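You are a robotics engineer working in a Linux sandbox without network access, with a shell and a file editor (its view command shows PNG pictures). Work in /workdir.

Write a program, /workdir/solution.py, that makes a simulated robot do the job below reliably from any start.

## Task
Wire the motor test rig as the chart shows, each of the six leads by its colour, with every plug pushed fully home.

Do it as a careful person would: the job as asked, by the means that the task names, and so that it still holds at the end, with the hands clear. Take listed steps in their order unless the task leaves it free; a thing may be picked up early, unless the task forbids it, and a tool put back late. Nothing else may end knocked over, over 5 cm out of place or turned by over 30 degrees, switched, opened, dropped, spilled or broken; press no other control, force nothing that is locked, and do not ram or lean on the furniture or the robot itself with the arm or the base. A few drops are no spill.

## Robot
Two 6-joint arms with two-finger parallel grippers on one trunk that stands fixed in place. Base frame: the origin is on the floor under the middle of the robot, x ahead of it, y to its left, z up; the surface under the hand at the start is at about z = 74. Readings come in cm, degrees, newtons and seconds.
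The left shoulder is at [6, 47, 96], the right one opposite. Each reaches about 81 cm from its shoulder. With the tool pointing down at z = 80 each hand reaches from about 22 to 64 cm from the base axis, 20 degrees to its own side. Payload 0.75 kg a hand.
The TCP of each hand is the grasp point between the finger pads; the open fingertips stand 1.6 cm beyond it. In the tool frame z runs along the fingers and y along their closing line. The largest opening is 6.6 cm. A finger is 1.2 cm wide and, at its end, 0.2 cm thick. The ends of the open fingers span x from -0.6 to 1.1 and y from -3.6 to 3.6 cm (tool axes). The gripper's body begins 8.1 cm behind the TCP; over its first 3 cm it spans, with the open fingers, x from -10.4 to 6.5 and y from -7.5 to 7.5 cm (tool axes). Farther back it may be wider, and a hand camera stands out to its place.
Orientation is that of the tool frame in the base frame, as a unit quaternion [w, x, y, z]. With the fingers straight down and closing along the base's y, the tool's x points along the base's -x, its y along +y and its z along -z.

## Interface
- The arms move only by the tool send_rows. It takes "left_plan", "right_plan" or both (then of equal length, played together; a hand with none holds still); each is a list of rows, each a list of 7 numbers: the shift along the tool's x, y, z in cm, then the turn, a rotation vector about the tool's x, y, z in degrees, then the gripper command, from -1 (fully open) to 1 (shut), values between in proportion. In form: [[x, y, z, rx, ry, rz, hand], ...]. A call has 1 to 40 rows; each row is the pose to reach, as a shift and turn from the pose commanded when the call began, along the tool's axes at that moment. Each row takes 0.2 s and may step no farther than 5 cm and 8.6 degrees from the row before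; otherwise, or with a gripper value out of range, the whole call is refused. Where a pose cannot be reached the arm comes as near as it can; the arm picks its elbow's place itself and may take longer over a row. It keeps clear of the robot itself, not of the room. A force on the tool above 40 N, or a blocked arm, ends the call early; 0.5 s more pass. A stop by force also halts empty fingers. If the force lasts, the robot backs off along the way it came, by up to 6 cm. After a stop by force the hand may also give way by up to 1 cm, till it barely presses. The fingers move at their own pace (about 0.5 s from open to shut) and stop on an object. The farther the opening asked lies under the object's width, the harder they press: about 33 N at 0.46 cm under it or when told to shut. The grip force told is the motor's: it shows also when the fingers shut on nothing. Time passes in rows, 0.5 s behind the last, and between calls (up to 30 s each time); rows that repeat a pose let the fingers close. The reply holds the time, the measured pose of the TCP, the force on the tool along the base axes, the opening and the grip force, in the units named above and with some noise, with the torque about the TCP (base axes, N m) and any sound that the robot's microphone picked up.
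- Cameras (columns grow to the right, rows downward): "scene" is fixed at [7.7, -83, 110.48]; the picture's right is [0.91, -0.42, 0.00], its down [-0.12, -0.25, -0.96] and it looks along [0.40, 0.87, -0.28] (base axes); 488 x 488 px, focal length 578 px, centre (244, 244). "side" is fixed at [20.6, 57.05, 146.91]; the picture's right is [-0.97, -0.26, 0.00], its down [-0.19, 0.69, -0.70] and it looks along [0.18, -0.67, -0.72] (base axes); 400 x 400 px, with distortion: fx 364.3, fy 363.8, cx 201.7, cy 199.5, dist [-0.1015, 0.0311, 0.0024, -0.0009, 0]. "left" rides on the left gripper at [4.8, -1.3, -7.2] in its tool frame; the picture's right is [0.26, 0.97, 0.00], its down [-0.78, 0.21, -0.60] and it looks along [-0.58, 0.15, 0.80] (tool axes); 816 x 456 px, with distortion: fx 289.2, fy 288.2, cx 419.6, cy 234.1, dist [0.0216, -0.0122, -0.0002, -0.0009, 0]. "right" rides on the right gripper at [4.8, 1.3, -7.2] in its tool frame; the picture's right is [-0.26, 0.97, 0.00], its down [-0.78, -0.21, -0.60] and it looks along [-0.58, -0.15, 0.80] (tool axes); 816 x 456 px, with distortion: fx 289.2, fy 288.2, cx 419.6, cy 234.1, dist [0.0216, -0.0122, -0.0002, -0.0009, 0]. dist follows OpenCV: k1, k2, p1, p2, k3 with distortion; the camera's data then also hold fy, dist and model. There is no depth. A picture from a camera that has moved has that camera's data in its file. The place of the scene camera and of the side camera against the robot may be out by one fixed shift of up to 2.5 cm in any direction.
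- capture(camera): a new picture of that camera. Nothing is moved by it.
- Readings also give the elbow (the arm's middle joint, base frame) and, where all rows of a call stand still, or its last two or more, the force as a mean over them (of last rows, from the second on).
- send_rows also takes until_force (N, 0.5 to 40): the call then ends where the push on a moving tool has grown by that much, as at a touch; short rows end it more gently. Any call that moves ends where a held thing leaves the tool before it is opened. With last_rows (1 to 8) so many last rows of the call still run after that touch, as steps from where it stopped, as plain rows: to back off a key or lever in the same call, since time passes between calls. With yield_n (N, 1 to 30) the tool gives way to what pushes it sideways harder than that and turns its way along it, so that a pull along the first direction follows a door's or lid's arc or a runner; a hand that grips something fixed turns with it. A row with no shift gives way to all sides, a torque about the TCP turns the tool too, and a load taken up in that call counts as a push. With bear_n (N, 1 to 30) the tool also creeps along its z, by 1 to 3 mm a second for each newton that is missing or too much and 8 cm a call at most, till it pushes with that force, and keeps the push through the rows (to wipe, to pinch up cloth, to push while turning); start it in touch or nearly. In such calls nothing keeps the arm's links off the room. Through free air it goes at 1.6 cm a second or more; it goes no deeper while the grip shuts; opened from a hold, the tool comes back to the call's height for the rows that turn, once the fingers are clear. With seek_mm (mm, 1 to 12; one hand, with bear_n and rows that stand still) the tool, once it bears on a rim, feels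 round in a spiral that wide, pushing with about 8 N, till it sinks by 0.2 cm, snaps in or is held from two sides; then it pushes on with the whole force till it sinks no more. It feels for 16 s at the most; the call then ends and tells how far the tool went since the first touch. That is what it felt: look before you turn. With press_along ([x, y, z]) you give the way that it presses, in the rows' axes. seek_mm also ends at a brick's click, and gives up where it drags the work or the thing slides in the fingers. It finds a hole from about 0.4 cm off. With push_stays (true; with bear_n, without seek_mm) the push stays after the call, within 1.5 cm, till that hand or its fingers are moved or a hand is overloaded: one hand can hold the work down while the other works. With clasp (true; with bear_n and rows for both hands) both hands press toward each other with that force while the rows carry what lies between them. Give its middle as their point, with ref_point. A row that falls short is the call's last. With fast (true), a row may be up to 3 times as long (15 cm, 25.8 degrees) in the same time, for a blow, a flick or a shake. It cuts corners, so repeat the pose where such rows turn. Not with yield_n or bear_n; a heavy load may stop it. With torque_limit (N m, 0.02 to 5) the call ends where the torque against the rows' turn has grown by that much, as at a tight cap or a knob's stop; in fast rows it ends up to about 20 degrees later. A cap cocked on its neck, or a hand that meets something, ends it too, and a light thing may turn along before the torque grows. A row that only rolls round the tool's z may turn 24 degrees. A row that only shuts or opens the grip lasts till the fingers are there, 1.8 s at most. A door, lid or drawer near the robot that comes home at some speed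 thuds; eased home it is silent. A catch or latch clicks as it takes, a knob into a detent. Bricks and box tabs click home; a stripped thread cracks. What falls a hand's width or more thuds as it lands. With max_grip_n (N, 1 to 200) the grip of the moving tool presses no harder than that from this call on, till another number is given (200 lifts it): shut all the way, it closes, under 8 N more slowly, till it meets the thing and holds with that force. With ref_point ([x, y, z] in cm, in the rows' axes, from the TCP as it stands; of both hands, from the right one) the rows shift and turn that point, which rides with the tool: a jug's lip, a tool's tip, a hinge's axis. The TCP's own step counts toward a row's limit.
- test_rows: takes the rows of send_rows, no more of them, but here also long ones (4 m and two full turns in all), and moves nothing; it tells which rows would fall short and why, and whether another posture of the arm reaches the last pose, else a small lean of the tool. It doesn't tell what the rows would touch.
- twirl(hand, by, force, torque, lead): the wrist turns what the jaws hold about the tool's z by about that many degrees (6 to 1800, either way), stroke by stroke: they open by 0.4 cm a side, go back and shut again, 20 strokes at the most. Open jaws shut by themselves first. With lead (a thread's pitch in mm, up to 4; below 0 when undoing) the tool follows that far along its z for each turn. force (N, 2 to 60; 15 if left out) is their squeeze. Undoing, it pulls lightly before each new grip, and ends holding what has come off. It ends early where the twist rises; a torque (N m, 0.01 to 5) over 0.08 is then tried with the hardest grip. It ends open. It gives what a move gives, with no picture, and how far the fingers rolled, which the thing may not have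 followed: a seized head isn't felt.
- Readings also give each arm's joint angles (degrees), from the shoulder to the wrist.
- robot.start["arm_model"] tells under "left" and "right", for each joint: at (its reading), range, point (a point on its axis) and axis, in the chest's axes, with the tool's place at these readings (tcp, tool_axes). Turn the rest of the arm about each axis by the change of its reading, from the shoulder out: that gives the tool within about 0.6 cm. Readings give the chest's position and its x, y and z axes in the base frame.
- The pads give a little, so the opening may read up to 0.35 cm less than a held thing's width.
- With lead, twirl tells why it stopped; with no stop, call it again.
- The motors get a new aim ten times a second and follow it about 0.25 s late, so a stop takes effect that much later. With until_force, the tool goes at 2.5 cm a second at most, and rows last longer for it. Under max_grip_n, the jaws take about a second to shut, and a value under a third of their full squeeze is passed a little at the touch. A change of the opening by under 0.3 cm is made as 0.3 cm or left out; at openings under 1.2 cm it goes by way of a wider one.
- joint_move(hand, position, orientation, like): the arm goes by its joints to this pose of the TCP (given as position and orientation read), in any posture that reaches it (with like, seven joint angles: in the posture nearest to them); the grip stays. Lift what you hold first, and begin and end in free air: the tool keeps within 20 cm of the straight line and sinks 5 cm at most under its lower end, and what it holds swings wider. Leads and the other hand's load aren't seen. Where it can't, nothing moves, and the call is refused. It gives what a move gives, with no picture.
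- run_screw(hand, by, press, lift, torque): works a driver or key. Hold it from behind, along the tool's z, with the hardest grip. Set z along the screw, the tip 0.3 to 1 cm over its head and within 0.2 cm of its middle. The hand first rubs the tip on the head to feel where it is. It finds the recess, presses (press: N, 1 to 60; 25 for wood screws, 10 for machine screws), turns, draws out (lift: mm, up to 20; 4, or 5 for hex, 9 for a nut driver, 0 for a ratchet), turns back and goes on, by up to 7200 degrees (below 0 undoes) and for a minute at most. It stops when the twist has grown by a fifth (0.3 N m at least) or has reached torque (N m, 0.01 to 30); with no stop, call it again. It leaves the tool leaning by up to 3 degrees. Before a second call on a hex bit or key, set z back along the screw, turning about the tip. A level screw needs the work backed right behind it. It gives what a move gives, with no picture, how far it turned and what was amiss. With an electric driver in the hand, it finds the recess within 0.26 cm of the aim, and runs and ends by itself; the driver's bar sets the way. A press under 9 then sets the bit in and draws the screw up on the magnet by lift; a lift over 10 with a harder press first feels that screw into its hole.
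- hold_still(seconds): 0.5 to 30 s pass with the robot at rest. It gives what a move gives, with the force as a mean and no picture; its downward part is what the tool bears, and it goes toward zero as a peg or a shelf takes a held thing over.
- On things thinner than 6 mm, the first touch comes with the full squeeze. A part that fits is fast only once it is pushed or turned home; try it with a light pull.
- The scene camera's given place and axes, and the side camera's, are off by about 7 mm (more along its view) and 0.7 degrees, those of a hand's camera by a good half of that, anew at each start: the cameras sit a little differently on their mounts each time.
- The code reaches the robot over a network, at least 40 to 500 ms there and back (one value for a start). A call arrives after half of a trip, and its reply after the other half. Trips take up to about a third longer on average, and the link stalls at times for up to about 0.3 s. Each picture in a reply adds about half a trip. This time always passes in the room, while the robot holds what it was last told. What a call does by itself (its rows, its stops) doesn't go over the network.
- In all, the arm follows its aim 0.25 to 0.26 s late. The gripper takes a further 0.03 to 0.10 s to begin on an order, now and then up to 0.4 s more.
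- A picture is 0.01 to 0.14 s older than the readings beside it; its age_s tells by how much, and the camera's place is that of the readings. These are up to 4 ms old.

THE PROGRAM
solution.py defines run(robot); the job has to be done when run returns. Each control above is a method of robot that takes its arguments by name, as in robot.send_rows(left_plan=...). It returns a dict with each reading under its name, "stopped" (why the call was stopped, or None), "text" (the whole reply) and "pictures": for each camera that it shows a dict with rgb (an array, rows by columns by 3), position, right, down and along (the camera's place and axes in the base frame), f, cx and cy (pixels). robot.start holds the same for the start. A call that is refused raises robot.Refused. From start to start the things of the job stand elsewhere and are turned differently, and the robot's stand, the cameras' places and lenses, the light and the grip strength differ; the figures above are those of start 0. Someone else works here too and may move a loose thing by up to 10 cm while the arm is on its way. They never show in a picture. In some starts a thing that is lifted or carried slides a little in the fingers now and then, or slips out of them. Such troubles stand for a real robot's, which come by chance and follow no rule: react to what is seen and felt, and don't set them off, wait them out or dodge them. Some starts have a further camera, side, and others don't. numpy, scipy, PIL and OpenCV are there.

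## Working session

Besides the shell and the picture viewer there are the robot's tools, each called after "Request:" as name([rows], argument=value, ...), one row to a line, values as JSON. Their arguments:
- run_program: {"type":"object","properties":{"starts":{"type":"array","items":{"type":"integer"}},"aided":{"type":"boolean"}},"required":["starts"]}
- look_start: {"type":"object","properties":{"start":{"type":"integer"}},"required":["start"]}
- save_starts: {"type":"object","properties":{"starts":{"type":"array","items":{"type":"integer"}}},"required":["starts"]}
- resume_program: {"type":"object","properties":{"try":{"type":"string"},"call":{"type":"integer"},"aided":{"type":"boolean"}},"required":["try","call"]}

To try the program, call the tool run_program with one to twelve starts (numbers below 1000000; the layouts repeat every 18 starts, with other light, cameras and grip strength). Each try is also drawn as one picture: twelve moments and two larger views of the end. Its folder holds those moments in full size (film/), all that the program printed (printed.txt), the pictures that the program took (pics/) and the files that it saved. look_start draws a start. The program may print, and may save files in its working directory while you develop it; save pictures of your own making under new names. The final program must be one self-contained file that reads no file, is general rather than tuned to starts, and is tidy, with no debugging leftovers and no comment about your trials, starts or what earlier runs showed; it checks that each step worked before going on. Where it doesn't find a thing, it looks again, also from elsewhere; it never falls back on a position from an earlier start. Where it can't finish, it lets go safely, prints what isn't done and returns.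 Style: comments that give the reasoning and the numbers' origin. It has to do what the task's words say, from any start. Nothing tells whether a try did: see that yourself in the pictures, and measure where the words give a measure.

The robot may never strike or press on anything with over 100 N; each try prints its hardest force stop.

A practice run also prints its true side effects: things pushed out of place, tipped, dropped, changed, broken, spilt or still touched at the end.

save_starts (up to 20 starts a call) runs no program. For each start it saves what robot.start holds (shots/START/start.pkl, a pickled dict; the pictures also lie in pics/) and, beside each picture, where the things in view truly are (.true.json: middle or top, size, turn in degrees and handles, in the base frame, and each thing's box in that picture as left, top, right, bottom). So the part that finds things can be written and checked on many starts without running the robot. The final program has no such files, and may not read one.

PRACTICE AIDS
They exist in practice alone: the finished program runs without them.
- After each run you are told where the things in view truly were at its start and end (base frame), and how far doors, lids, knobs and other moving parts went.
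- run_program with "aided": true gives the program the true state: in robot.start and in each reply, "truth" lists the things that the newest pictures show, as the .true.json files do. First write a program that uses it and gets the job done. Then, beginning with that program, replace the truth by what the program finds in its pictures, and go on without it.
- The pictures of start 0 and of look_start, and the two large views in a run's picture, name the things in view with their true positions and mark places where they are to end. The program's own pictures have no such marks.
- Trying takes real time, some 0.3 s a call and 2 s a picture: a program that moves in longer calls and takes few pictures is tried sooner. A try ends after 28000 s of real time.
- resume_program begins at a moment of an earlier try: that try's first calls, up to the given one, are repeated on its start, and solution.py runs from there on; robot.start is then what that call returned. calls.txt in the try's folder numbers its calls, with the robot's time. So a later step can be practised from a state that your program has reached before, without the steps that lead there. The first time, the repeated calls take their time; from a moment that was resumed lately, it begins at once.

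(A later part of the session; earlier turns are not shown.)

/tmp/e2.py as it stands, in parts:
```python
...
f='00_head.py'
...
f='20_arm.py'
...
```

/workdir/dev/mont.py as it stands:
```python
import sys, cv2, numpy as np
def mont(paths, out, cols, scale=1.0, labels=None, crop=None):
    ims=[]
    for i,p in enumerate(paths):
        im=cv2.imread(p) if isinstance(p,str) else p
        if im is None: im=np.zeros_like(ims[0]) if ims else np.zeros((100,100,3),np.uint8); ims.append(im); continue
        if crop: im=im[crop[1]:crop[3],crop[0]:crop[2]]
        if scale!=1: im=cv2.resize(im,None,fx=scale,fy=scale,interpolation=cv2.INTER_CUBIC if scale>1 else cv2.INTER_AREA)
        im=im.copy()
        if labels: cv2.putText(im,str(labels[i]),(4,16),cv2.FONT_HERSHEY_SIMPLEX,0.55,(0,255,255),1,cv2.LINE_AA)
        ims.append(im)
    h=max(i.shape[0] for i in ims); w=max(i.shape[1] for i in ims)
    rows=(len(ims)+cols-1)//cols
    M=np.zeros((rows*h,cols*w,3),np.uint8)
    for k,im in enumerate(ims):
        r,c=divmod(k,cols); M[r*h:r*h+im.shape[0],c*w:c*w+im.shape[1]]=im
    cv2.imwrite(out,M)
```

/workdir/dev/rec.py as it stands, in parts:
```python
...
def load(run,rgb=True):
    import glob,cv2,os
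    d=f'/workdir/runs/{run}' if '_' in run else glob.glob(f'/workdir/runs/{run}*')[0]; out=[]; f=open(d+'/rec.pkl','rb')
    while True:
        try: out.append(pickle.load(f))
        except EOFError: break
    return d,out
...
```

Request:
run_program(starts=[200,201,202,203,204,205,206,207,208,209,210,211])

```text
start 200: the program ran to its end; ended at 698 s after 397 calls; force stops 0; side effects: none; picture: runs/029_start200/film.png
truly, at the start (base frame, cm): red lead middle [39.3, 4.1, 74.4]; red plug middle [50.7, 8.2, 74.6], turned -88.0 degrees; red plug middle [50.9, 2.7, 74.6], turned -88.0 degrees; green lead middle [29.0, 12.7, 74.3]; green plug middle [40.9, 13.9, 74.6], turned -98.0 degrees; green plug middle [40.2, 8.4, 74.6], turned -98.0 degrees; blue lead middle [39.4, -1.6, 74.3]; blue plug middle [51.4, -1.8, 74.6], turned -105.0 degrees; blue plug middle [50.0, -7.2, 74.6], turned -105.0 degrees; yellow lead middle [33.4, -21.6, 74.4]; yellow plug middle [43.5, -15.8, 74.6], turned -78.0 degrees; yellow plug middle [46.2, -21.0, 74.6], turned -81.0 degrees; white lead middle [33.2, -27.7, 74.3]; white plug middle [45.2, -30.7, 74.6], turned -113.0 degrees; white plug middle [42.1, -35.2, 74.6], turned -119.0 degrees; black lead middle [37.8, -48.9, 74.3]
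truly, at the end (base frame, cm): red lead middle [44.2, 1.8, 75.9]; red plug middle [55.1, 10.5, 78.0], turned -90.0 degrees; red plug middle [55.1, -6.0, 78.0], turned -91.0 degrees; green lead middle [46.1, 4.4, 76.6]; green plug middle [55.1, 18.5, 78.0], turned -88.0 degrees; green plug middle [55.1, -9.6, 78.0], turned -90.0 degrees; blue lead middle [44.1, -5.2, 75.9]; blue plug middle [55.1, 2.5, 78.0], turned -90.0 degrees; blue plug middle [55.1, -13.2, 78.0], turned -90.0 degrees; yellow lead middle [44.1, -24.5, 75.9]; yellow plug middle [55.4, -16.8, 78.0], turned -90.0 degrees; yellow plug middle [55.4, -32.0, 78.0], turned -90.0 degrees; white lead middle [44.6, -30.6, 76.0]; white plug middle [55.1, -20.4, 77.9], turned -89.0 degrees; white plug middle [55.1, -40.5, 78.0], turned -90.0 degrees; black lead middle [45.8, -37.3, 76.3]

start 201: the program ran to its end; ended at 1165 s after 672 calls; force stops 5, the hardest at 59 N; side effects: none; picture: runs/029_start201/film.png
truly, at the start (base frame, cm): red lead middle [39.4, 6.7, 74.3]; red plug middle [51.2, 9.1, 74.6], turned -92.0 degrees; red plug middle [51.0, 3.5, 74.6], turned -92.0 degrees; green lead middle [36.0, 18.7, 74.3]; green plug middle [46.1, 25.1, 74.6], turned -71.0 degrees; green plug middle [47.9, 19.8, 74.6], turned -71.0 degrees; blue lead middle [35.1, -3.4, 74.4]; blue plug middle [46.5, -0.8, 74.6], turned -90.0 degrees; blue plug middle [46.9, -4.9, 74.6], turned -85.0 degrees; yellow lead middle [38.5, -8.8, 74.3]; yellow plug middle [50.5, -11.5, 74.6], turned -115.0 degrees; yellow plug middle [48.0, -16.5, 74.6], turned -116.0 degrees; white lead middle [28.7, -27.5, 74.3]; white plug middle [40.0, -23.4, 74.6], turned -84.0 degrees; white plug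 middle [40.6, -29.0, 74.6], turned -84.0 degrees; black lead middle [26.2, -41.7, 74.2]
truly, at the end (base frame, cm): red lead middle [44.2, 7.2, 75.9]; red plug middle [55.1, 15.5, 78.0], turned -90.0 degrees; red plug middle [55.1, -1.0, 78.0], turned -91.0 degrees; green lead middle [46.1, 9.5, 76.7]; green plug middle [55.1, 23.5, 78.0], turned -90.0 degrees; green plug middle [55.1, -4.6, 78.0], turned -90.0 degrees; blue lead middle [44.1, -0.3, 76.0]; blue plug middle [55.1, 7.5, 78.0], turned -90.0 degrees; blue plug middle [55.0, -8.2, 78.0], turned -90.0 degrees; yellow lead middle [44.1, -19.2, 75.8]; yellow plug middle [55.4, -11.8, 78.0], turned -90.0 degrees; yellow plug middle [55.4, -27.0, 78.0], turned -90.0 degrees; white lead middle [44.6, -25.6, 75.9]; white plug middle [55.1, -15.5, 77.9], turned -89.0 degrees; white plug middle [55.1, -35.5, 78.0], turned -90.0 degrees; black lead middle [47.8, -32.3, 77.1]

start 202: the program ran to its end; ended at 660 s after 395 calls; force stops 0; side effects: none; picture: runs/029_start202/film.png
truly, at the start (base frame, cm): red lead middle [28.8, 14.5, 74.3]; red plug middle [40.3, 17.7, 74.6], turned -88.0 degrees; red plug middle [40.5, 12.1, 74.6], turned -88.0 degrees; green lead middle [28.7, 27.7, 74.3]; green plug middle [40.4, 29.8, 74.6], turned -93.0 degrees; green plug middle [40.1, 24.2, 74.6], turned -93.0 degrees; blue lead middle [30.7, 3.7, 74.3]; blue plug middle [42.4, 1.2, 74.6], turned -115.0 degrees; blue plug middle [40.0, -3.8, 74.6], turned -115.0 degrees; yellow lead middle [29.3, -13.5, 74.3]; yellow plug middle [41.1, -10.4, 74.6], turned -89.0 degrees; yellow plug middle [41.3, -16.0, 74.6], turned -89.0 degrees; white lead middle [26.8, -29.4, 74.3]; white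 plug middle [36.1, -21.7, 74.6], turned -64.0 degrees; white plug middle [38.5, -26.8, 74.6], turned -64.0 degrees; black lead middle [30.4, -36.8, 74.3]
truly, at the end (base frame, cm): red lead middle [39.2, 12.3, 75.9]; red plug middle [50.1, 20.5, 78.0], turned -90.0 degrees; red plug middle [50.1, 4.0, 78.0], turned -91.0 degrees; green lead middle [41.0, 14.3, 76.6]; green plug middle [50.0, 28.4, 78.0], turned -85.0 degrees; green plug middle [50.1, 0.4, 78.0], turned -90.0 degrees; blue lead middle [39.0, 4.6, 76.0]; blue plug middle [50.0, 12.5, 78.0], turned -88.0 degrees; blue plug middle [50.1, -3.2, 78.1], turned -91.0 degrees; yellow lead middle [39.1, -14.4, 76.0]; yellow plug middle [50.4, -6.8, 78.0], turned -90.0 degrees; yellow plug middle [50.4, -22.0, 78.0], turned -90.0 degrees; white lead middle [39.6, -20.5, 76.0]; white plug middle [50.1, -10.4, 78.0], turned -89.0 degrees; white plug middle [50.1, -30.5, 77.9], turned -91.0 degrees; black lead middle [40.7, -27.2, 76.5]

start 203: the program ran to its end; ended at 776 s after 398 calls; force stops 0; side effects: none; picture: runs/029_start203/film.png
truly, at the start (base frame, cm): red lead middle [28.4, 7.6, 74.3]; red plug middle [40.1, 10.2, 74.6], turned -91.0 degrees; red plug middle [40.0, 4.6, 74.6], turned -91.0 degrees; green lead middle [31.4, 19.9, 74.3]; green plug middle [43.4, 20.2, 74.6], turned -102.0 degrees; green plug middle [42.2, 14.7, 74.6], turned -102.0 degrees; blue lead middle [32.7, -9.0, 74.3]; blue plug middle [42.6, -2.2, 74.6], turned -69.0 degrees; blue plug middle [44.6, -7.4, 74.6], turned -69.0 degrees; yellow lead middle [31.6, -18.2, 74.3]; yellow plug middle [43.4, -15.0, 74.6], turned -88.0 degrees; yellow plug middle [43.6, -20.6, 74.6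], turned -88.0 degrees; white lead middle [33.3, -28.1, 74.3]; white plug middle [45.3, -26.8, 74.6], turned -97.0 degrees; white plug middle [44.6, -32.4, 74.6], turned -97.0 degrees; black lead middle [26.3, -47.0, 74.3]
truly, at the end (base frame, cm): red lead middle [39.2, 7.4, 75.9]; red plug middle [50.1, 15.5, 78.0], turned -90.0 degrees; red plug middle [50.1, -1.0, 78.0], turned -91.0 degrees; green lead middle [41.1, 9.5, 76.7]; green plug middle [50.1, 23.5, 78.0], turned -90.0 degrees; green plug middle [50.0, -4.6, 78.1], turned -89.0 degrees; blue lead middle [39.1, -0.3, 75.9]; blue plug middle [50.1, 7.5, 78.0], turned -90.0 degrees; blue plug middle [50.1, -8.2, 78.0], turned -90.0 degrees; yellow lead middle [39.1, -19.4, 75.9]; yellow plug middle [50.4, -11.8, 78.0], turned -90.0 degrees; yellow plug middle [50.4, -27.0, 78.0], turned -90.0 degrees; white lead middle [39.6, -25.5, 75.8]; white plug middle [50.1, -15.4, 78.0], turned -88.0 degrees; white plug middle [50.1, -35.5, 78.0], turned -91.0 degrees; black lead middle [40.8, -32.3, 76.3]

start 204: the program ran to its end; ended at 939 s after 486 calls; force stops 0; side effects: none; picture: runs/029_start204/film.png
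truly, at the start (base frame, cm): red lead middle [33.7, 1.9, 74.3]; red plug middle [45.6, 1.0, 74.6], turned -108.0 degrees; red plug middle [43.9, -4.3, 74.6], turned -108.0 degrees; green lead middle [35.0, 19.1, 74.3]; green plug middle [46.7, 17.0, 74.6], turned -113.0 degrees; green plug middle [44.5, 11.8, 74.6], turned -113.0 degrees; blue lead middle [34.3, -14.8, 74.3]; blue plug middle [45.8, -11.6, 74.6], turned -88.0 degrees; blue plug middle [46.0, -17.2, 74.6], turned -88.0 degrees; yellow lead middle [32.2, -26.4, 74.3]; yellow plug middle [43.8, -22.5, 74.6], turned -85.0 degrees; yellow plug middle [44.3, -28.0, 74.6], turned -85.0 degrees; white lead middle [33.9, -35.3, 75.7]; white plug middle [45.1, -32.8, 74.8], turned -150.0 degrees; white plug middle [45.4, -37.8, 74.8], turned -14.0 degrees; black lead middle [34.1, -40.3, 74.4]
truly, at the end (base frame, cm): red lead middle [39.2, -2.9, 75.9]; red plug middle [50.1, 5.4, 78.0], turned -88.0 degrees; red plug middle [50.1, -11.0, 78.0], turned -91.0 degrees; green lead middle [41.1, -0.6, 76.6]; green plug middle [50.1, 13.4, 78.0], turned -88.0 degrees; green plug middle [50.1, -14.6, 78.0], turned -90.0 degrees; blue lead middle [39.1, -10.3, 76.0]; blue plug middle [50.1, -2.5, 78.0], turned -90.0 degrees; blue plug middle [50.1, -18.2, 78.0], turned -90.0 degrees; yellow lead middle [40.6, -33.3, 76.0]; yellow plug middle [50.4, -21.8, 78.0], turned -89.0 degrees; yellow plug middle [50.3, -37.0, 78.0], turned -90.0 degrees; white lead middle [41.4, -35.4, 76.5]; white plug middle [50.1, -25.4, 78.0], turned 90.0 degrees; white plug middle [50.1, -45.5, 78.0], turned 90.0 degrees; black lead middle [40.7, -41.8, 76.4]

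start 205: the program ran to its end; ended at 816 s after 405 calls; force stops 0; side effects: none; picture: runs/029_start205/film.png
truly, at the start (base frame, cm): red lead middle [32.2, 7.6, 74.3]; red plug middle [43.5, 11.5, 74.6], turned -84.0 degrees; red plug middle [44.0, 5.9, 74.6], turned -84.0 degrees; green lead middle [29.5, 20.9, 74.3]; green plug middle [41.4, 21.7, 74.6], turned -99.0 degrees; green plug middle [40.5, 16.2, 74.6], turned -99.0 degrees; blue lead middle [33.6, -5.3, 74.3]; blue plug middle [45.1, -1.7, 74.6], turned -86.0 degrees; blue plug middle [45.4, -7.3, 74.6], turned -86.0 degrees; yellow lead middle [26.4, -15.8, 74.4]; yellow plug middle [37.9, -11.0, 74.6], turned -77.0 degrees; yellow plug middle [38.3, -16.2, 74.7], turned -77.0 degrees; white lead middle [31.8, -22.8, 74.4]; white plug middle [43.7, -23.7, 74.6], turned -106.0 degrees; white plug middle [42.0, -29.0, 74.6], turned -109.0 degrees; black lead middle [32.9, -40.1, 74.3]
truly, at the end (base frame, cm): red lead middle [39.2, 7.4, 75.9]; red plug middle [50.1, 15.5, 78.0], turned -90.0 degrees; red plug middle [50.1, -1.0, 78.0], turned -92.0 degrees; green lead middle [41.1, 9.4, 76.6]; green plug middle [50.1, 23.4, 78.0], turned -88.0 degrees; green plug middle [50.1, -4.6, 78.0], turned -90.0 degrees; blue lead middle [39.1, -0.3, 75.8]; blue plug middle [50.1, 7.5, 77.9], turned -89.0 degrees; blue plug middle [50.1, -8.2, 78.0], turned -90.0 degrees; yellow lead middle [39.1, -19.3, 75.9]; yellow plug middle [50.4, -11.8, 78.0], turned -90.0 degrees; yellow plug middle [50.4, -27.0, 78.0], turned -90.0 degrees; white lead middle [39.6, -25.4, 76.1]; white plug middle [50.1, -15.4, 78.0], turned -89.0 degrees; white plug middle [50.1, -35.5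, 78.0], turned -90.0 degrees; black lead middle [40.8, -32.2, 76.4]

start 206: the program ran to its end; ended at 556 s after 356 calls; force stops 0; side effects: none; picture: runs/029_start206/film.png
truly, at the start (base frame, cm): red lead middle [28.2, 10.9, 74.3]; red plug middle [38.5, 17.1, 74.6], turned -73.0 degrees; red plug middle [40.2, 11.7, 74.6], turned -73.0 degrees; green lead middle [29.8, 28.2, 74.3]; green plug middle [41.7, 28.8, 74.6], turned -101.0 degrees; green plug middle [40.7, 23.3, 74.6], turned -101.0 degrees; blue lead middle [26.9, 0.2, 74.4]; blue plug middle [38.5, 3.8, 74.6], turned -87.0 degrees; blue plug middle [38.5, -2.0, 74.6], turned -84.0 degrees; yellow lead middle [31.7, -4.9, 74.3]; yellow plug middle [43.7, -7.1, 74.6], turned -114.0 degrees; yellow plug middle [41.5, -12.2, 74.6], turned -114.0 degrees; white lead middle [30.8, -24.9, 74.3]; white plug middle [41.4, -19.1, 74.6], turned -75.0 degrees; white plug middle [42.8, -24.5, 74.6], turned -75.0 degrees; black lead middle [26.8, -32.6, 74.3]
truly, at the end (base frame, cm): red lead middle [39.2, 12.3, 76.0]; red plug middle [50.1, 20.5, 78.0], turned -90.0 degrees; red plug middle [50.1, 4.0, 78.1], turned -91.0 degrees; green lead middle [41.1, 14.4, 76.7]; green plug middle [50.1, 28.5, 78.0], turned -89.0 degrees; green plug middle [50.1, 0.4, 78.1], turned -90.0 degrees; blue lead middle [39.1, 4.6, 76.0]; blue plug middle [50.1, 12.4, 78.0], turned -88.0 degrees; blue plug middle [50.1, -3.2, 78.0], turned -91.0 degrees; yellow lead middle [39.1, -14.3, 76.0]; yellow plug middle [50.4, -6.8, 78.0], turned -90.0 degrees; yellow plug middle [50.4, -22.0, 78.0], turned -90.0 degrees; white lead middle [39.6, -20.6, 75.9]; white plug middle [50.1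, -10.4, 78.0], turned -90.0 degrees; white plug middle [50.1, -30.5, 78.0], turned -90.0 degrees; black lead middle [40.7, -27.2, 76.5]

start 207: the program ran to its end; ended at 695 s after 424 calls; force stops 0; side effects: none; picture: runs/029_start207/film.png
truly, at the start (base frame, cm): red lead middle [30.3, -0.3, 74.3]; red plug middle [41.8, 3.0, 74.6], turned -88.0 degrees; red plug middle [42.1, -2.6, 74.6], turned -88.0 degrees; green lead middle [29.2, 9.6, 74.3]; green plug middle [38.5, 17.0, 74.6], turned -65.0 degrees; green plug middle [40.9, 12.0, 74.6], turned -65.0 degrees; blue lead middle [40.0, -13.6, 74.3]; blue plug middle [50.0, -7.0, 74.6], turned -70.0 degrees; blue plug middle [51.9, -12.2, 74.6], turned -70.0 degrees; yellow lead middle [32.9, -23.4, 74.3]; yellow plug middle [44.5, -19.3, 74.6], turned -84.0 degrees; yellow plug middle [45.1, -24.9, 74.6], turned -84.0 degrees; white lead middle [37.5, -36.0, 74.3]; white plug middle [47.5, -32.5, 74.6], turned -64.0 degrees; white plug middle [49.9, -37.5, 74.6], turned -64.0 degrees; black lead middle [26.7, -41.0, 74.2]
truly, at the end (base frame, cm): red lead middle [44.2, 2.3, 75.9]; red plug middle [55.1, 10.5, 78.0], turned -89.0 degrees; red plug middle [55.1, -6.0, 78.0], turned -90.0 degrees; green lead middle [46.0, 4.5, 76.7]; green plug middle [55.1, 18.5, 78.0], turned -88.0 degrees; green plug middle [55.1, -9.6, 78.1], turned -91.0 degrees; blue lead middle [44.1, -5.5, 76.0]; blue plug middle [55.1, 2.5, 78.0], turned -89.0 degrees; blue plug middle [55.1, -13.2, 78.0], turned -90.0 degrees; yellow lead middle [44.1, -24.4, 76.0]; yellow plug middle [55.4, -16.8, 78.0], turned -90.0 degrees; yellow plug middle [55.4, -32.0, 78.0], turned -90.0 degrees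; white lead middle [45.0, -29.1, 76.0]; white plug middle [55.1, -20.4, 78.0], turned -89.0 degrees; white plug middle [55.1, -40.5, 78.0], turned -91.0 degrees; black lead middle [45.8, -37.2, 76.1]

start 208: the program ran to its end; ended at 563 s after 375 calls; force stops 0; side effects: none; picture: runs/029_start208/film.png
truly, at the start (base frame, cm): red lead middle [32.8, 29.0, 74.3]; red plug middle [44.1, 25.0, 74.6], turned -123.0 degrees; red plug middle [41.0, 20.3, 74.6], turned -123.0 degrees; green lead middle [32.5, 39.9, 74.3]; green plug middle [43.9, 36.2, 74.6], turned -121.0 degrees; green plug middle [41.0, 31.5, 74.6], turned -121.0 degrees; blue lead middle [29.0, 7.4, 74.3]; blue plug middle [39.4, 13.4, 74.6], turned -73.0 degrees; blue plug middle [41.0, 8.1, 74.6], turned -73.0 degrees; yellow lead middle [30.9, -1.7, 74.3]; yellow plug middle [41.9, 3.8, 74.6], turned -76.0 degrees; yellow plug middle [43.2, -1.6, 74.6], turned -76.0 degrees; white lead middle [26.8, -14.5, 74.3]; white plug middle [37.4, -8.9, 74.6], turned -76.0 degrees; white plug middle [38.8, -14.4, 74.6], turned -76.0 degrees; black lead middle [33.4, -23.2, 74.3]
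truly, at the end (base frame, cm): red lead middle [39.2, 22.4, 76.0]; red plug middle [50.1, 30.5, 78.0], turned -90.0 degrees; red plug middle [50.1, 14.0, 78.0], turned -90.0 degrees; green lead middle [41.1, 24.5, 76.6]; green plug middle [50.1, 38.5, 78.0], turned -89.0 degrees; green plug middle [50.1, 10.4, 78.0], turned -90.0 degrees; blue lead middle [39.1, 14.6, 76.0]; blue plug middle [50.1, 22.5, 78.0], turned -89.0 degrees; blue plug middle [50.1, 6.8, 78.0], turned -91.0 degrees; yellow lead middle [39.1, -4.4, 76.0]; yellow plug middle [50.4, 3.2, 78.0], turned -90.0 degrees; yellow plug middle [50.4, -12.0, 78.0], turned -90.0 degrees; white lead middle [39.6, -10.5, 75.9]; white plug middle [50.1, -0.4, 78.0], turned -90.0 degrees; white plug middle [50.1, -20.5, 78.0], turned -91.0 degrees; black lead middle [40.8, -17.3, 76.4]

start 209: the program ran to its end; ended at 792 s after 427 calls; force stops 0; side effects: none; picture: runs/029_start209/film.png
truly, at the start (base frame, cm): red lead middle [31.3, 3.7, 74.3]; red plug middle [39.1, 12.8, 74.6], turned -54.0 degrees; red plug middle [42.4, 8.3, 74.6], turned -56.0 degrees; green lead middle [27.7, 18.0, 74.3]; green plug middle [36.6, 26.0, 74.6], turned -61.0 degrees; green plug middle [39.3, 21.1, 74.6], turned -61.0 degrees; blue lead middle [27.2, -5.3, 74.5]; blue plug middle [38.1, 0.9, 74.6], turned -69.0 degrees; blue plug middle [37.9, -3.4, 74.6], turned -61.0 degrees; yellow lead middle [35.0, -8.1, 74.3]; yellow plug middle [47.0, -7.4, 74.6], turned -104.0 degrees; yellow plug middle [46.3, -13.0, 74.6], turned -102.0 degrees; white lead middle [28.9, -24.2, 74.3]; white plug middle [40.5, -21.0, 74.6], turned -88.0 degrees; white plug middle [40.7, -26.6, 74.6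], turned -88.0 degrees; black lead middle [28.4, -36.3, 74.3]
truly, at the end (base frame, cm): red lead middle [39.2, 12.4, 75.9]; red plug middle [50.1, 20.5, 78.0], turned -89.0 degrees; red plug middle [50.1, 4.0, 78.0], turned -90.0 degrees; green lead middle [41.1, 14.5, 76.8]; green plug middle [50.1, 28.4, 78.0], turned -88.0 degrees; green plug middle [50.1, 0.4, 78.1], turned -90.0 degrees; blue lead middle [39.1, 4.7, 76.0]; blue plug middle [50.1, 12.5, 78.0], turned -90.0 degrees; blue plug middle [50.1, -3.2, 78.0], turned -90.0 degrees; yellow lead middle [39.1, -14.3, 75.9]; yellow plug middle [50.4, -6.8, 78.0], turned -90.0 degrees; yellow plug middle [50.4, -22.0, 78.0], turned -90.0 degrees; white lead middle [39.6, -20.5, 76.0]; white plug middle [50.1, -10.4, 78.0], turned -89.0 degrees; white plug middle [50.1, -30.5, 78.0], turned -91.0 degrees; black lead middle [40.8, -27.1, 76.3]

start 210: the program ran to its end; ended at 670 s after 412 calls; force stops 0; side effects: none; picture: runs/029_start210/film.png
truly, at the start (base frame, cm): red lead middle [29.4, 17.6, 74.3]; red plug middle [41.3, 18.6, 74.6], turned -99.0 degrees; red plug middle [40.5, 13.0, 74.6], turned -99.0 degrees; green lead middle [33.7, 39.5, 74.3]; green plug middle [45.2, 36.1, 74.6], turned -120.0 degrees; green plug middle [42.4, 31.3, 74.6], turned -120.0 degrees; blue lead middle [29.6, 6.4, 74.3]; blue plug middle [41.4, 8.4, 74.6], turned -94.0 degrees; blue plug middle [41.0, 2.8, 74.6], turned -94.0 degrees; yellow lead middle [30.8, -6.6, 74.3]; yellow plug middle [42.4, -2.8, 74.6], turned -83.0 degrees; yellow plug middle [42.9, -8.0, 74.6], turned -93.0 degrees; white lead middle [27.5, -12.1, 74.4]; white plug middle [39.2, -12.3, 74.6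], turned -107.0 degrees; white plug middle [38.2, -18.1, 74.6], turned -110.0 degrees; black lead middle [33.8, -34.8, 74.3]
truly, at the end (base frame, cm): red lead middle [39.2, 17.0, 75.9]; red plug middle [50.1, 25.5, 78.0], turned -90.0 degrees; red plug middle [50.1, 9.0, 78.0], turned -90.0 degrees; green lead middle [41.1, 19.5, 76.8]; green plug middle [50.1, 33.4, 78.0], turned -89.0 degrees; green plug middle [50.1, 5.4, 78.1], turned -90.0 degrees; blue lead middle [39.1, 9.8, 76.0]; blue plug middle [50.1, 17.5, 78.0], turned -90.0 degrees; blue plug middle [50.1, 1.8, 78.0], turned -90.0 degrees; yellow lead middle [39.1, -9.3, 76.0]; yellow plug middle [50.4, -1.8, 78.0], turned -91.0 degrees; yellow plug middle [50.4, -17.0, 78.0], turned -90.0 degrees; white lead middle [39.6, -15.4, 75.9]; white plug middle [50.1, -5.4, 78.0], turned -90.0 degrees; white plug middle [50.1, -25.4, 77.9], turned -91.0 degrees; black lead middle [40.7, -22.3, 76.5]

start 211: the program ran to its end; ended at 831 s after 488 calls; force stops 1, the hardest at 40 N; side effects: none; picture: runs/029_start211/film.png
truly, at the start (base frame, cm): red lead middle [29.0, 1.4, 74.3]; red plug middle [38.1, 9.2, 74.6], turned -63.0 degrees; red plug middle [40.7, 4.2, 74.6], turned -63.0 degrees; green lead middle [39.1, 14.0, 74.3]; green plug middle [47.7, 22.0, 74.6], turned -56.0 degrees; green plug middle [50.8, 17.4, 74.6], turned -56.0 degrees; blue lead middle [36.4, 1.7, 74.7]; blue plug middle [48.1, -0.2, 74.6], turned -113.0 degrees; blue plug middle [45.9, -5.4, 74.6], turned -113.0 degrees; yellow lead middle [37.6, -11.9, 74.3]; yellow plug middle [49.6, -9.5, 74.6], turned -92.0 degrees; yellow plug middle [49.4, -15.1, 74.6], turned -92.0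 degrees; white lead middle [36.6, -31.4, 74.3]; white plug middle [47.1, -25.6, 74.6], turned -75.0 degrees; white plug middle [48.6, -31.0, 74.6], turned -75.0 degrees; black lead middle [33.1, -45.0, 74.3]
truly, at the end (base frame, cm): red lead middle [44.4, 7.1, 75.5]; red plug middle [55.0, 15.5, 77.9], turned -89.0 degrees; red plug middle [55.1, -1.0, 78.0], turned -90.0 degrees; green lead middle [46.1, 9.6, 77.0]; green plug middle [55.1, 23.5, 78.0], turned -89.0 degrees; green plug middle [55.1, -4.6, 78.0], turned -90.0 degrees; blue lead middle [44.1, 0.0, 76.1]; blue plug middle [55.1, 7.5, 78.0], turned -90.0 degrees; blue plug middle [55.1, -8.2, 78.0], turned -90.0 degrees; yellow lead middle [44.1, -19.2, 76.0]; yellow plug middle [55.4, -11.8, 78.0], turned -90.0 degrees; yellow plug middle [55.4, -27.0, 78.0], turned -90.0 degrees; white lead middle [44.6, -25.4, 76.0]; white plug middle [55.1, -15.4, 78.0], turned -90.0 degrees; white plug middle [55.1, -35.5, 78.0], turned -90.0 degrees; black lead middle [45.8, -32.3, 76.3]
```

```bash
cd /workdir/runs; cmp /workdir/solution.py /workdir/dev/clean029.py && echo same; ls 029_start201 029_start201/film; for d in 029_start*; do echo "$d printed: [$(cat $d/printed.txt 2>/dev/null | head -5)] snaps: $(grep -c -i snap $d/calls.txt)"; done; head -5 029_start201/calls.txt | cut -c1-250; grep -n -i -E "stop|force|slip|slid|thud" 029_start201/calls.txt | cut -c1-260 | head -30
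```

```text
same
029_start201:
calls.txt
film
film.png
pics
printed.txt
solution.py

029_start201/film:
00_0s.png
01_33s.png
02_95s.png
03_135s.png
04_188s.png
05_267s.png
06_410s.png
07_572s.png
08_707s.png
09_830s.png
10_1023s.png
11_1165s.png
029_start200 printed: [] snaps: 0
029_start201 printed: [] snaps: 0
029_start202 printed: [] snaps: 0
029_start203 printed: [] snaps: 0
029_start204 printed: [] snaps: 0
029_start205 printed: [] snaps: 0
029_start206 printed: [] snaps: 0
029_start207 printed: [] snaps: 0
029_start208 printed: [] snaps: 0
029_start209 printed: [] snaps: 0
029_start210 printed: [] snaps: 0
029_start211 printed: [] snaps: 0
1 1.9 s send_rows
2 5.1 s send_rows
3 5.3 s capture
4 7.6 s send_rows
5 7.9 s capture
```

View /workdir/runs/029_start201/film.png

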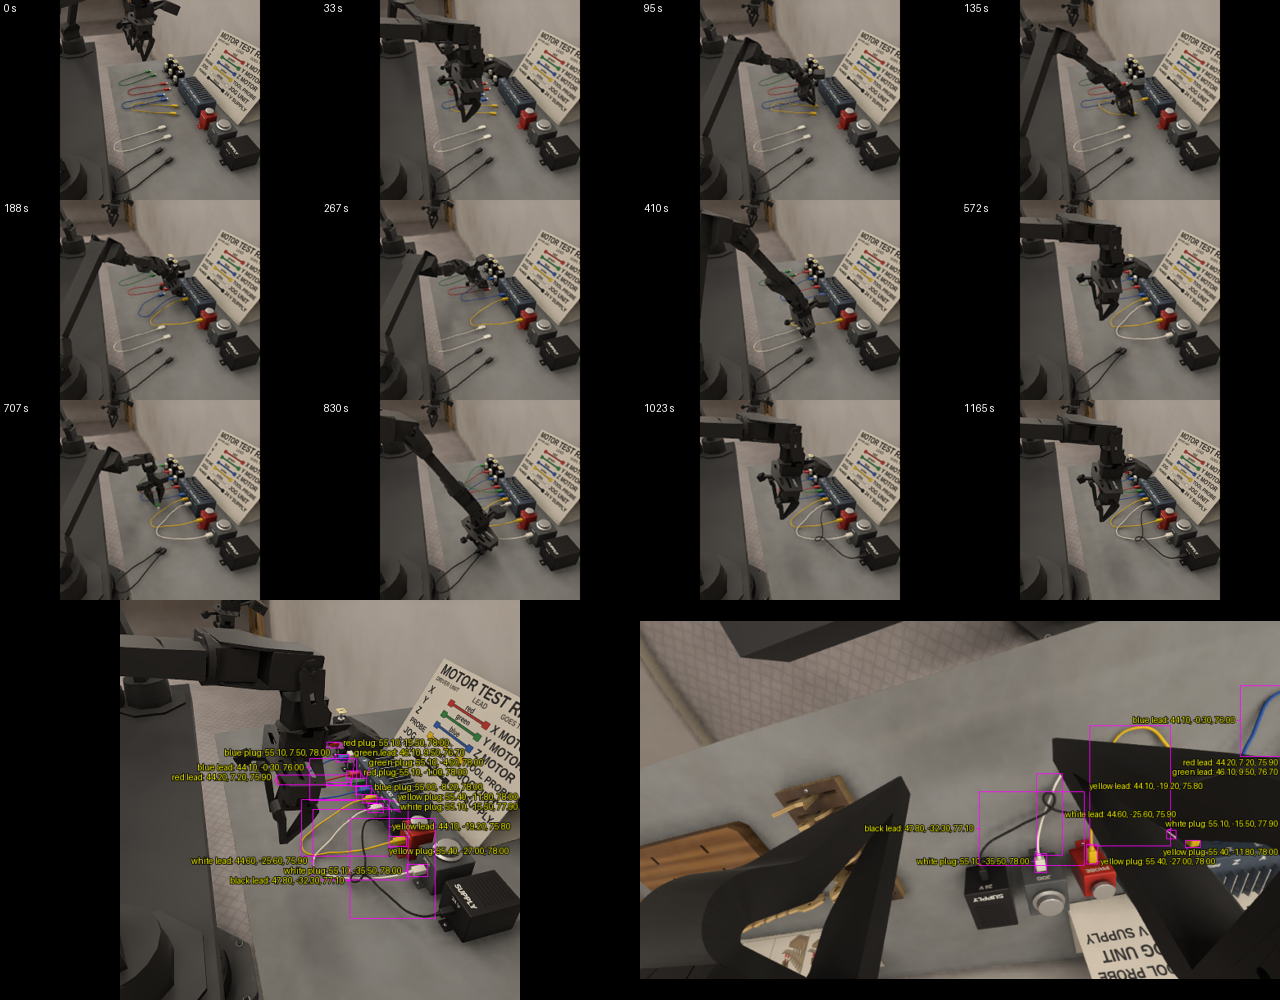

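```bash
cd /workdir/dev; cat > blk.py <<'E'
"""blk.py prefix: the two black plugs in the last inspection of each try"""
import sys, glob, cv2, numpy as np, re
from mont import mont
ims=[];lab=[]
for d in sorted(glob.glob(f'/workdir/runs/{sys.argv[1]}_start*')):
    F=sorted(glob.glob(d+'/pics/*.png'),key=lambda f:int(f.split('/')[-1].split('_')[0]))
    for k in (-12,-9):
        im=cv2.imread(F[k])[::-1,::-1]
        im=(255*(im/255.)**0.55).astype(np.uint8)
        ims.append(im[70:250,290:500]); lab.append(d.split('start')[1]+(' sup' if k==-12 else ' drv'))
mont(ims,'/workdir/v/a.png',6,1.25,labels=lab)
E
python blk.py 029
```

```text
(no output)
```

View /workdir/v/a.png

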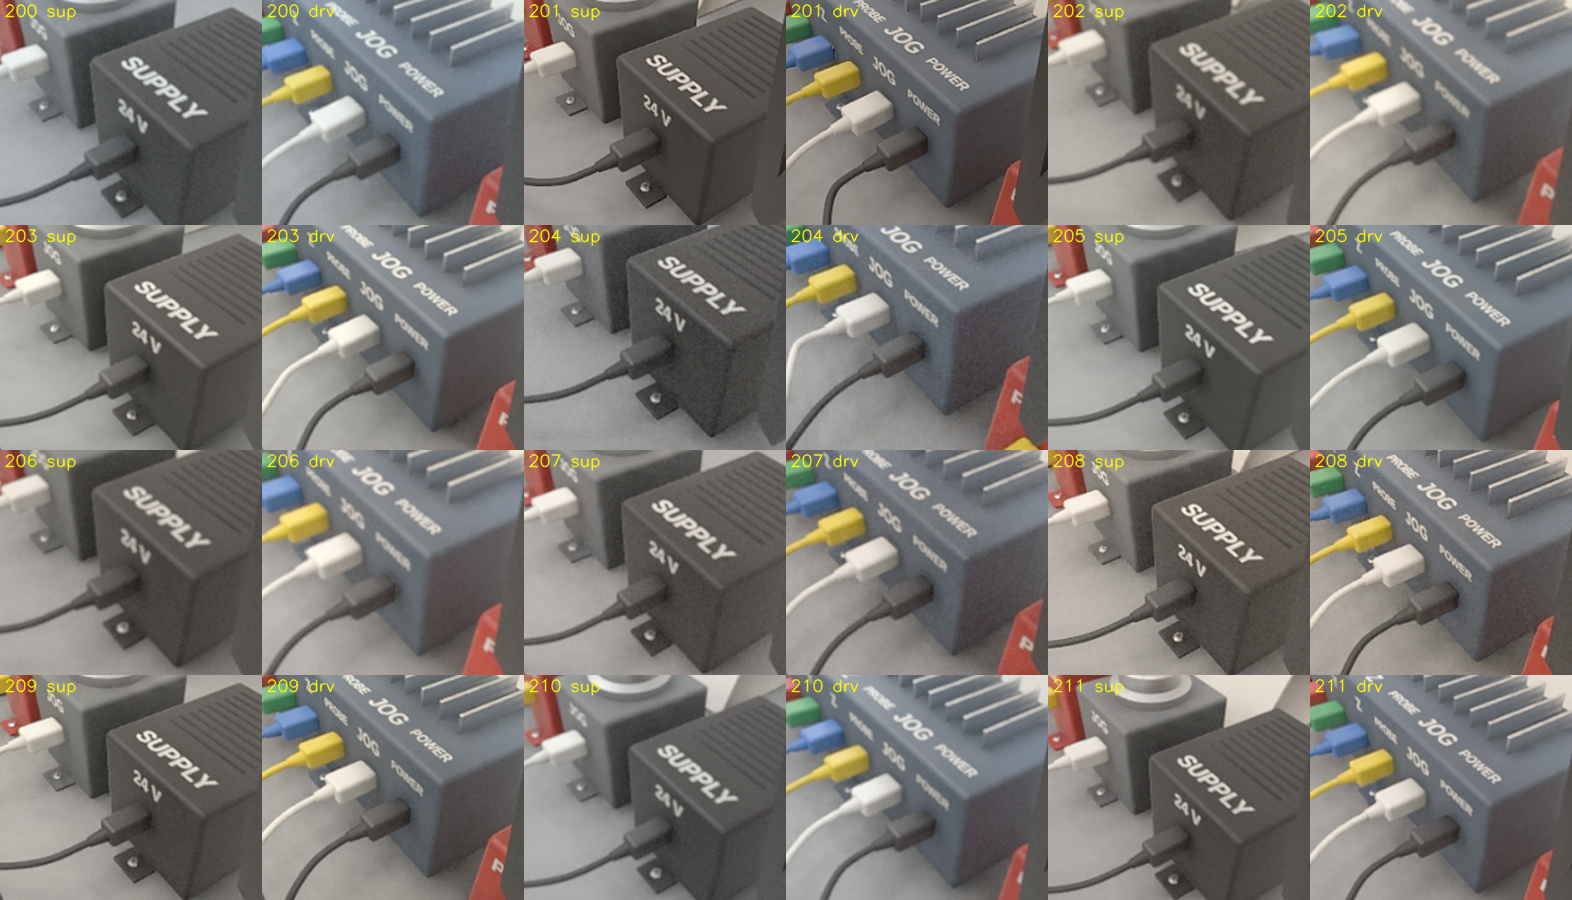

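```bash
cd /workdir/runs/029_start201; ls pics | wc -l; grep -c capture calls.txt; grep -v -E "send_rows$|capture$" calls.txt | head; cat > /tmp/pl.py <<'E'
import sys,glob,json,numpy as np
d=sys.argv[1]
calls=[l.split() for l in open(d+'/calls.txt')]
caps=[(int(c[0]),float(c[1])) for c in calls if c[3]=='capture']
F=sorted(glob.glob(d+'/pics/*.json'),key=lambda f:int(f.split('/')[-1].split('_')[0]))
F=F[-len(caps):]
prev=0;out=[]
for (n,t),f in zip(caps,F):
    j=json.load(open(f)); p=j['position']
    if float(sys.argv[2])<=t<=float(sys.argv[3]): out.append(f"{n}(+{n-prev-1}) {t:.0f}s {f.split('_')[-1][0]} {p[0]:.0f},{p[1]:.0f},{p[2]:.0f}")
    prev=n
print(' | '.join(out))
E
python /tmp/pl.py /workdir/runs/029_start201 60 1200
```

```text
406
199
585 1023.9 s joint_move
42(+1) 62s r 29,-7,99 | 44(+1) 65s r 32,0,87 | 46(+1) 67s r 30,-0,91 | 49(+2) 88s r 45,-13,95 | 51(+1) 92s r 44,-7,83 | 58(+6) 104s r 38,-11,86 | 60(+1) 106s r 43,-11,83 | 62(+1) 108s r 45,-11,83 | 70(+7) 124s r 45,-16,95 | 72(+1) 128s r 41,-14,83 | 79(+6) 139s r 38,-26,87 | 81(+1) 141s r 43,-26,84 | 83(+1) 142s r 45,-26,83 | 92(+8) 161s r 37,-2,94 | 94(+1) 164s r 39,-4,82 | 101(+6) 175s r 38,-8,87 | 103(+1) 177s r 44,-7,83 | 105(+1) 178s r 45,-8,82 | 115(+9) 199s r 34,0,94 | 118(+2) 209s l 38,-3,82 | 123(+4) 216s l 33,-2,93 | 125(+1) 219s l 38,-3,82 | 132(+6) 231s l 37,6,86 | 134(+1) 233s l 43,5,83 | 136(+1) 234s l 44,6,82 | 146(+9) 254s l 40,5,94 | 149(+2) 264s r 42,2,81 | 159(+9) 283s r 37,-0,85 | 161(+1) 285s r 44,0,82 | 163(+1) 287s r 45,-1,81 | 172(+8) 309s l 42,8,94 | 174(+1) 313s l 43,7,86 | 188(+13) 336s l 43,12,95 | 190(+1) 340s l 42,8,83 | 196(+5) 350s l 38,14,88 | 198(+1) 352s l 44,13,84 | 200(+1) 353s l 45,14,83 | 211(+10) 374s l 38,14,87 | 213(+1) 376s l 44,14,84 | 215(+1) 377s l 45,14,83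 | 226(+10) 402s r 37,-25,95 | 228(+1) 405s r 34,-29,85 | 235(+6) 416s r 40,-35,88 | 237(+1) 418s r 45,-34,85 | 239(+1) 419s r 47,-35,85 | 249(+9) 440s r 37,-22,95 | 251(+1) 446s r 36,-29,85 | 266(+14) 473s r 43,-19,95 | 268(+1) 476s r 40,-24,85 | 276(+7) 490s r 39,-15,87 | 278(+1) 492s r 44,-15,84 | 280(+1) 493s r 46,-15,82 | 288(+7) 510s r 34,-36,95 | 290(+1) 512s r 30,-39,95 | 292(+1) 514s r 38,-39,95 | 294(+1) 517s r 31,-29,96 | 296(+1) 520s r 38,-29,95 | 298(+1) 523s r 46,-39,95 | 300(+1) 527s r 30,-49,95 | 302(+1) 530s r 38,-49,95 | 304(+1) 534s r 47,-29,95 | 306(+1) 537s r 31,-19,96 | 308(+1) 540s r 39,-19,95 | 310(+1) 545s r 46,-49,95 | 312(+1) 549s r 47,-19,96 | 314(+1) 552s r 31,-9,95 | 316(+1) 555s r 39,-9,95 | 318(+1) 558s r 43,-9,95 | 320(+1) 561s r 29,1,95 | 322(+1) 564s r 32,1,94 | 324(+1) 567s r 35,1,93 | 327(+2) 576s l 30,9,95 | 329(+1) 579s l 38,9,95 | 331(+1) 581s l 42,9,94 | 333(+1) 584s l 30,19,95 | 335(+1) 587s l 38,19,95 | 337(+1) 590s l 46,19,95 | 339(+1) 594s l 30,29,95 | 341(+1) 597s l 38,29,95 | 343(+1) 600s l 46,29,95 | 345(+1) 603s l 44,21,95 | 347(+1) 607s l 39,21,84 | 356(+8) 624s l 38,22,88 | 358(+1) 626s l 43,21,84 | 360(+1) 627s l 45,22,83 | 371(+10) 650s l 44,19,95 | 374(+2) 659s r 38,-6,95 | 377(+2) 668s l 40,16,84 | 390(+12) 695s r 40,-9,96 | 392(+1) 700s r 42,-2,84 | 403(+10) 722s r 38,-4,87 | 405(+1) 724s r 44,-4,84 | 407(+1) 725s r 46,-4,83 | 418(+10) 750s r 41,-32,95 | 420(+1) 752s r 38,-29,96 | 422(+1) 754s r 46,-29,95 | 424(+1) 757s r 39,-39,96 | 426(+1) 761s r 46,-39,95 | 428(+1) 764s r 31,-29,96 | 430(+1) 767s r 39,-19,95 | 432(+1) 771s r 31,-39,95 | 434(+1) 776s r 47,-19,96 | 436(+1) 780s r 31,-19,96 | 438(+1) 784s r 38,-49,95 | 440(+1) 787s r 46,-49,95 | 442(+1) 791s r 31,-49,95 | 444(+1) 795s r 39,-9,95 | 446(+1) 799s r 33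,-33,96 | 448(+1) 803s r 40,-35,95 | 450(+1) 806s r 30,-36,86 | 458(+7) 819s r 33,-33,95 | 460(+1) 821s r 31,-29,95 | 462(+1) 824s r 31,-39,95 | 464(+1) 827s r 31,-37,86 | 471(+6) 837s r 34,-34,95 | 473(+1) 840s r 26,-36,95 | 475(+1) 844s r 32,-40,85 | 482(+6) 855s r 30,-35,95 | 484(+1) 857s r 31,-39,95 | 486(+1) 860s r 31,-29,95 | 488(+1) 864s r 41,-48,95 | 490(+1) 866s r 42,-40,95 | 492(+1) 868s r 41,-33,95 | 494(+1) 870s r 42,-25,95 | 496(+1) 872s r 42,-17,95 | 498(+1) 876s r 30,-37,95 | 509(+10) 895s r 34,-34,95 | 511(+1) 897s r 30,-39,95 | 513(+1) 900s r 30,-29,95 | 515(+1) 903s r 38,-39,95 | 517(+1) 907s r 25,-32,84 | 526(+8) 925s r 39,-44,88 | 528(+1) 927s r 44,-44,84 | 530(+1) 928s r 46,-45,84 | 541(+10) 952s r 42,-31,95 | 543(+1) 954s r 39,-29,95 | 545(+1) 956s r 30,-34,95 | 547(+1) 964s r 38,-43,83 | 555(+7) 984s r 39,-19,87 | 557(+1) 985s r 44,-18,83 | 559(+1) 987s r 45,-19,82 | 567(+7) 1004s r 48,-56,92 | 569(+1) 1006s r 48,-47,92 | 571(+1) 1008s r 48,-38,92 | 573(+1) 1011s r 48,-30,92 | 575(+1) 1012s r 48,-27,92 | 577(+1) 1014s r 48,-23,92 | 579(+1) 1016s r 48,-20,92 | 581(+1) 1017s r 48,-16,92 | 583(+1) 1019s r 48,-14,91 | 587(+3) 1028s l 48,18,92 | 589(+1) 1030s l 48,27,91 | 591(+1) 1032s l 48,35,91 | 594(+2) 1040s r 47,-8,86 | 605(+10) 1062s r 47,-1,85 | 617(+11) 1090s r 48,-57,92 | 619(+1) 1092s r 48,-47,92 | 621(+1) 1094s r 48,-39,92 | 623(+1) 1097s r 48,-31,92 | 625(+1) 1098s r 48,-27,92 | 627(+1) 1100s r 48,-23,92 | 629(+1) 1102s r 48,-20,92 | 631(+1) 1104s r 48,-16,92 | 633(+1) 1106s r 48,-14,91 | 636(+2) 1114s l 48,18,91 | 638(+1) 1116s l 48,27,91 | 640(+1) 1118s l 48,35,91 | 643(+2) 1125s r 47,-45,88 | 648(+4) 1134s r 48,-57,92 | 650(+1) 1136s r 48,-47,92 | 652(+1) 1139s r 48,-38,92 | 654(+1) 1141s r 48,-30,92 | 656(+1) 1142s r 48,-27,92 | 658(+1)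 1144s r 48,-23,92 | 660(+1) 1146s r 48,-20,92 | 662(+1) 1148s r 48,-16,91 | 664(+1) 1150s r 48,-14,90 | 667(+2) 1157s l 48,18,91 | 669(+1) 1160s l 48,26,91 | 671(+1) 1162s l 48,34,91
```

```bash
cd /workdir/dev; cat > pc.py <<'E'
"""pc.py try out cols scale crop calls... : captures of a clean try by call number, turned upright"""
import sys,glob,cv2,numpy as np
from mont import mont
d='/workdir/runs/'+sys.argv[1]
caps=[int(l.split()[0]) for l in open(d+'/calls.txt') if l.split()[3]=='capture']
F=sorted(glob.glob(d+'/pics/*.png'),key=lambda f:int(f.split('/')[-1].split('_')[0]))[-len(caps):]
M=dict(zip(caps,F)); want=[int(a) for a in sys.argv[6:]]
crop=None if sys.argv[5]=='-' else [int(v) for v in sys.argv[5].split(',')]
mont([(255*(cv2.imread(M[c])[::-1,::-1]/255.)**0.65).astype(np.uint8) for c in want],f'/workdir/v/{sys.argv[2]}.png',int(sys.argv[3]),float(sys.argv[4]),labels=want,crop=crop)
E
python pc.py 029_start201 a 4 0.95 200,60,620,400 174 190 251 288 448 450 464 475 498 517 547 643; python pc.py 029_start201 b 3 4 330,140,440,220 567 617 648
```

```text
(no output)
```

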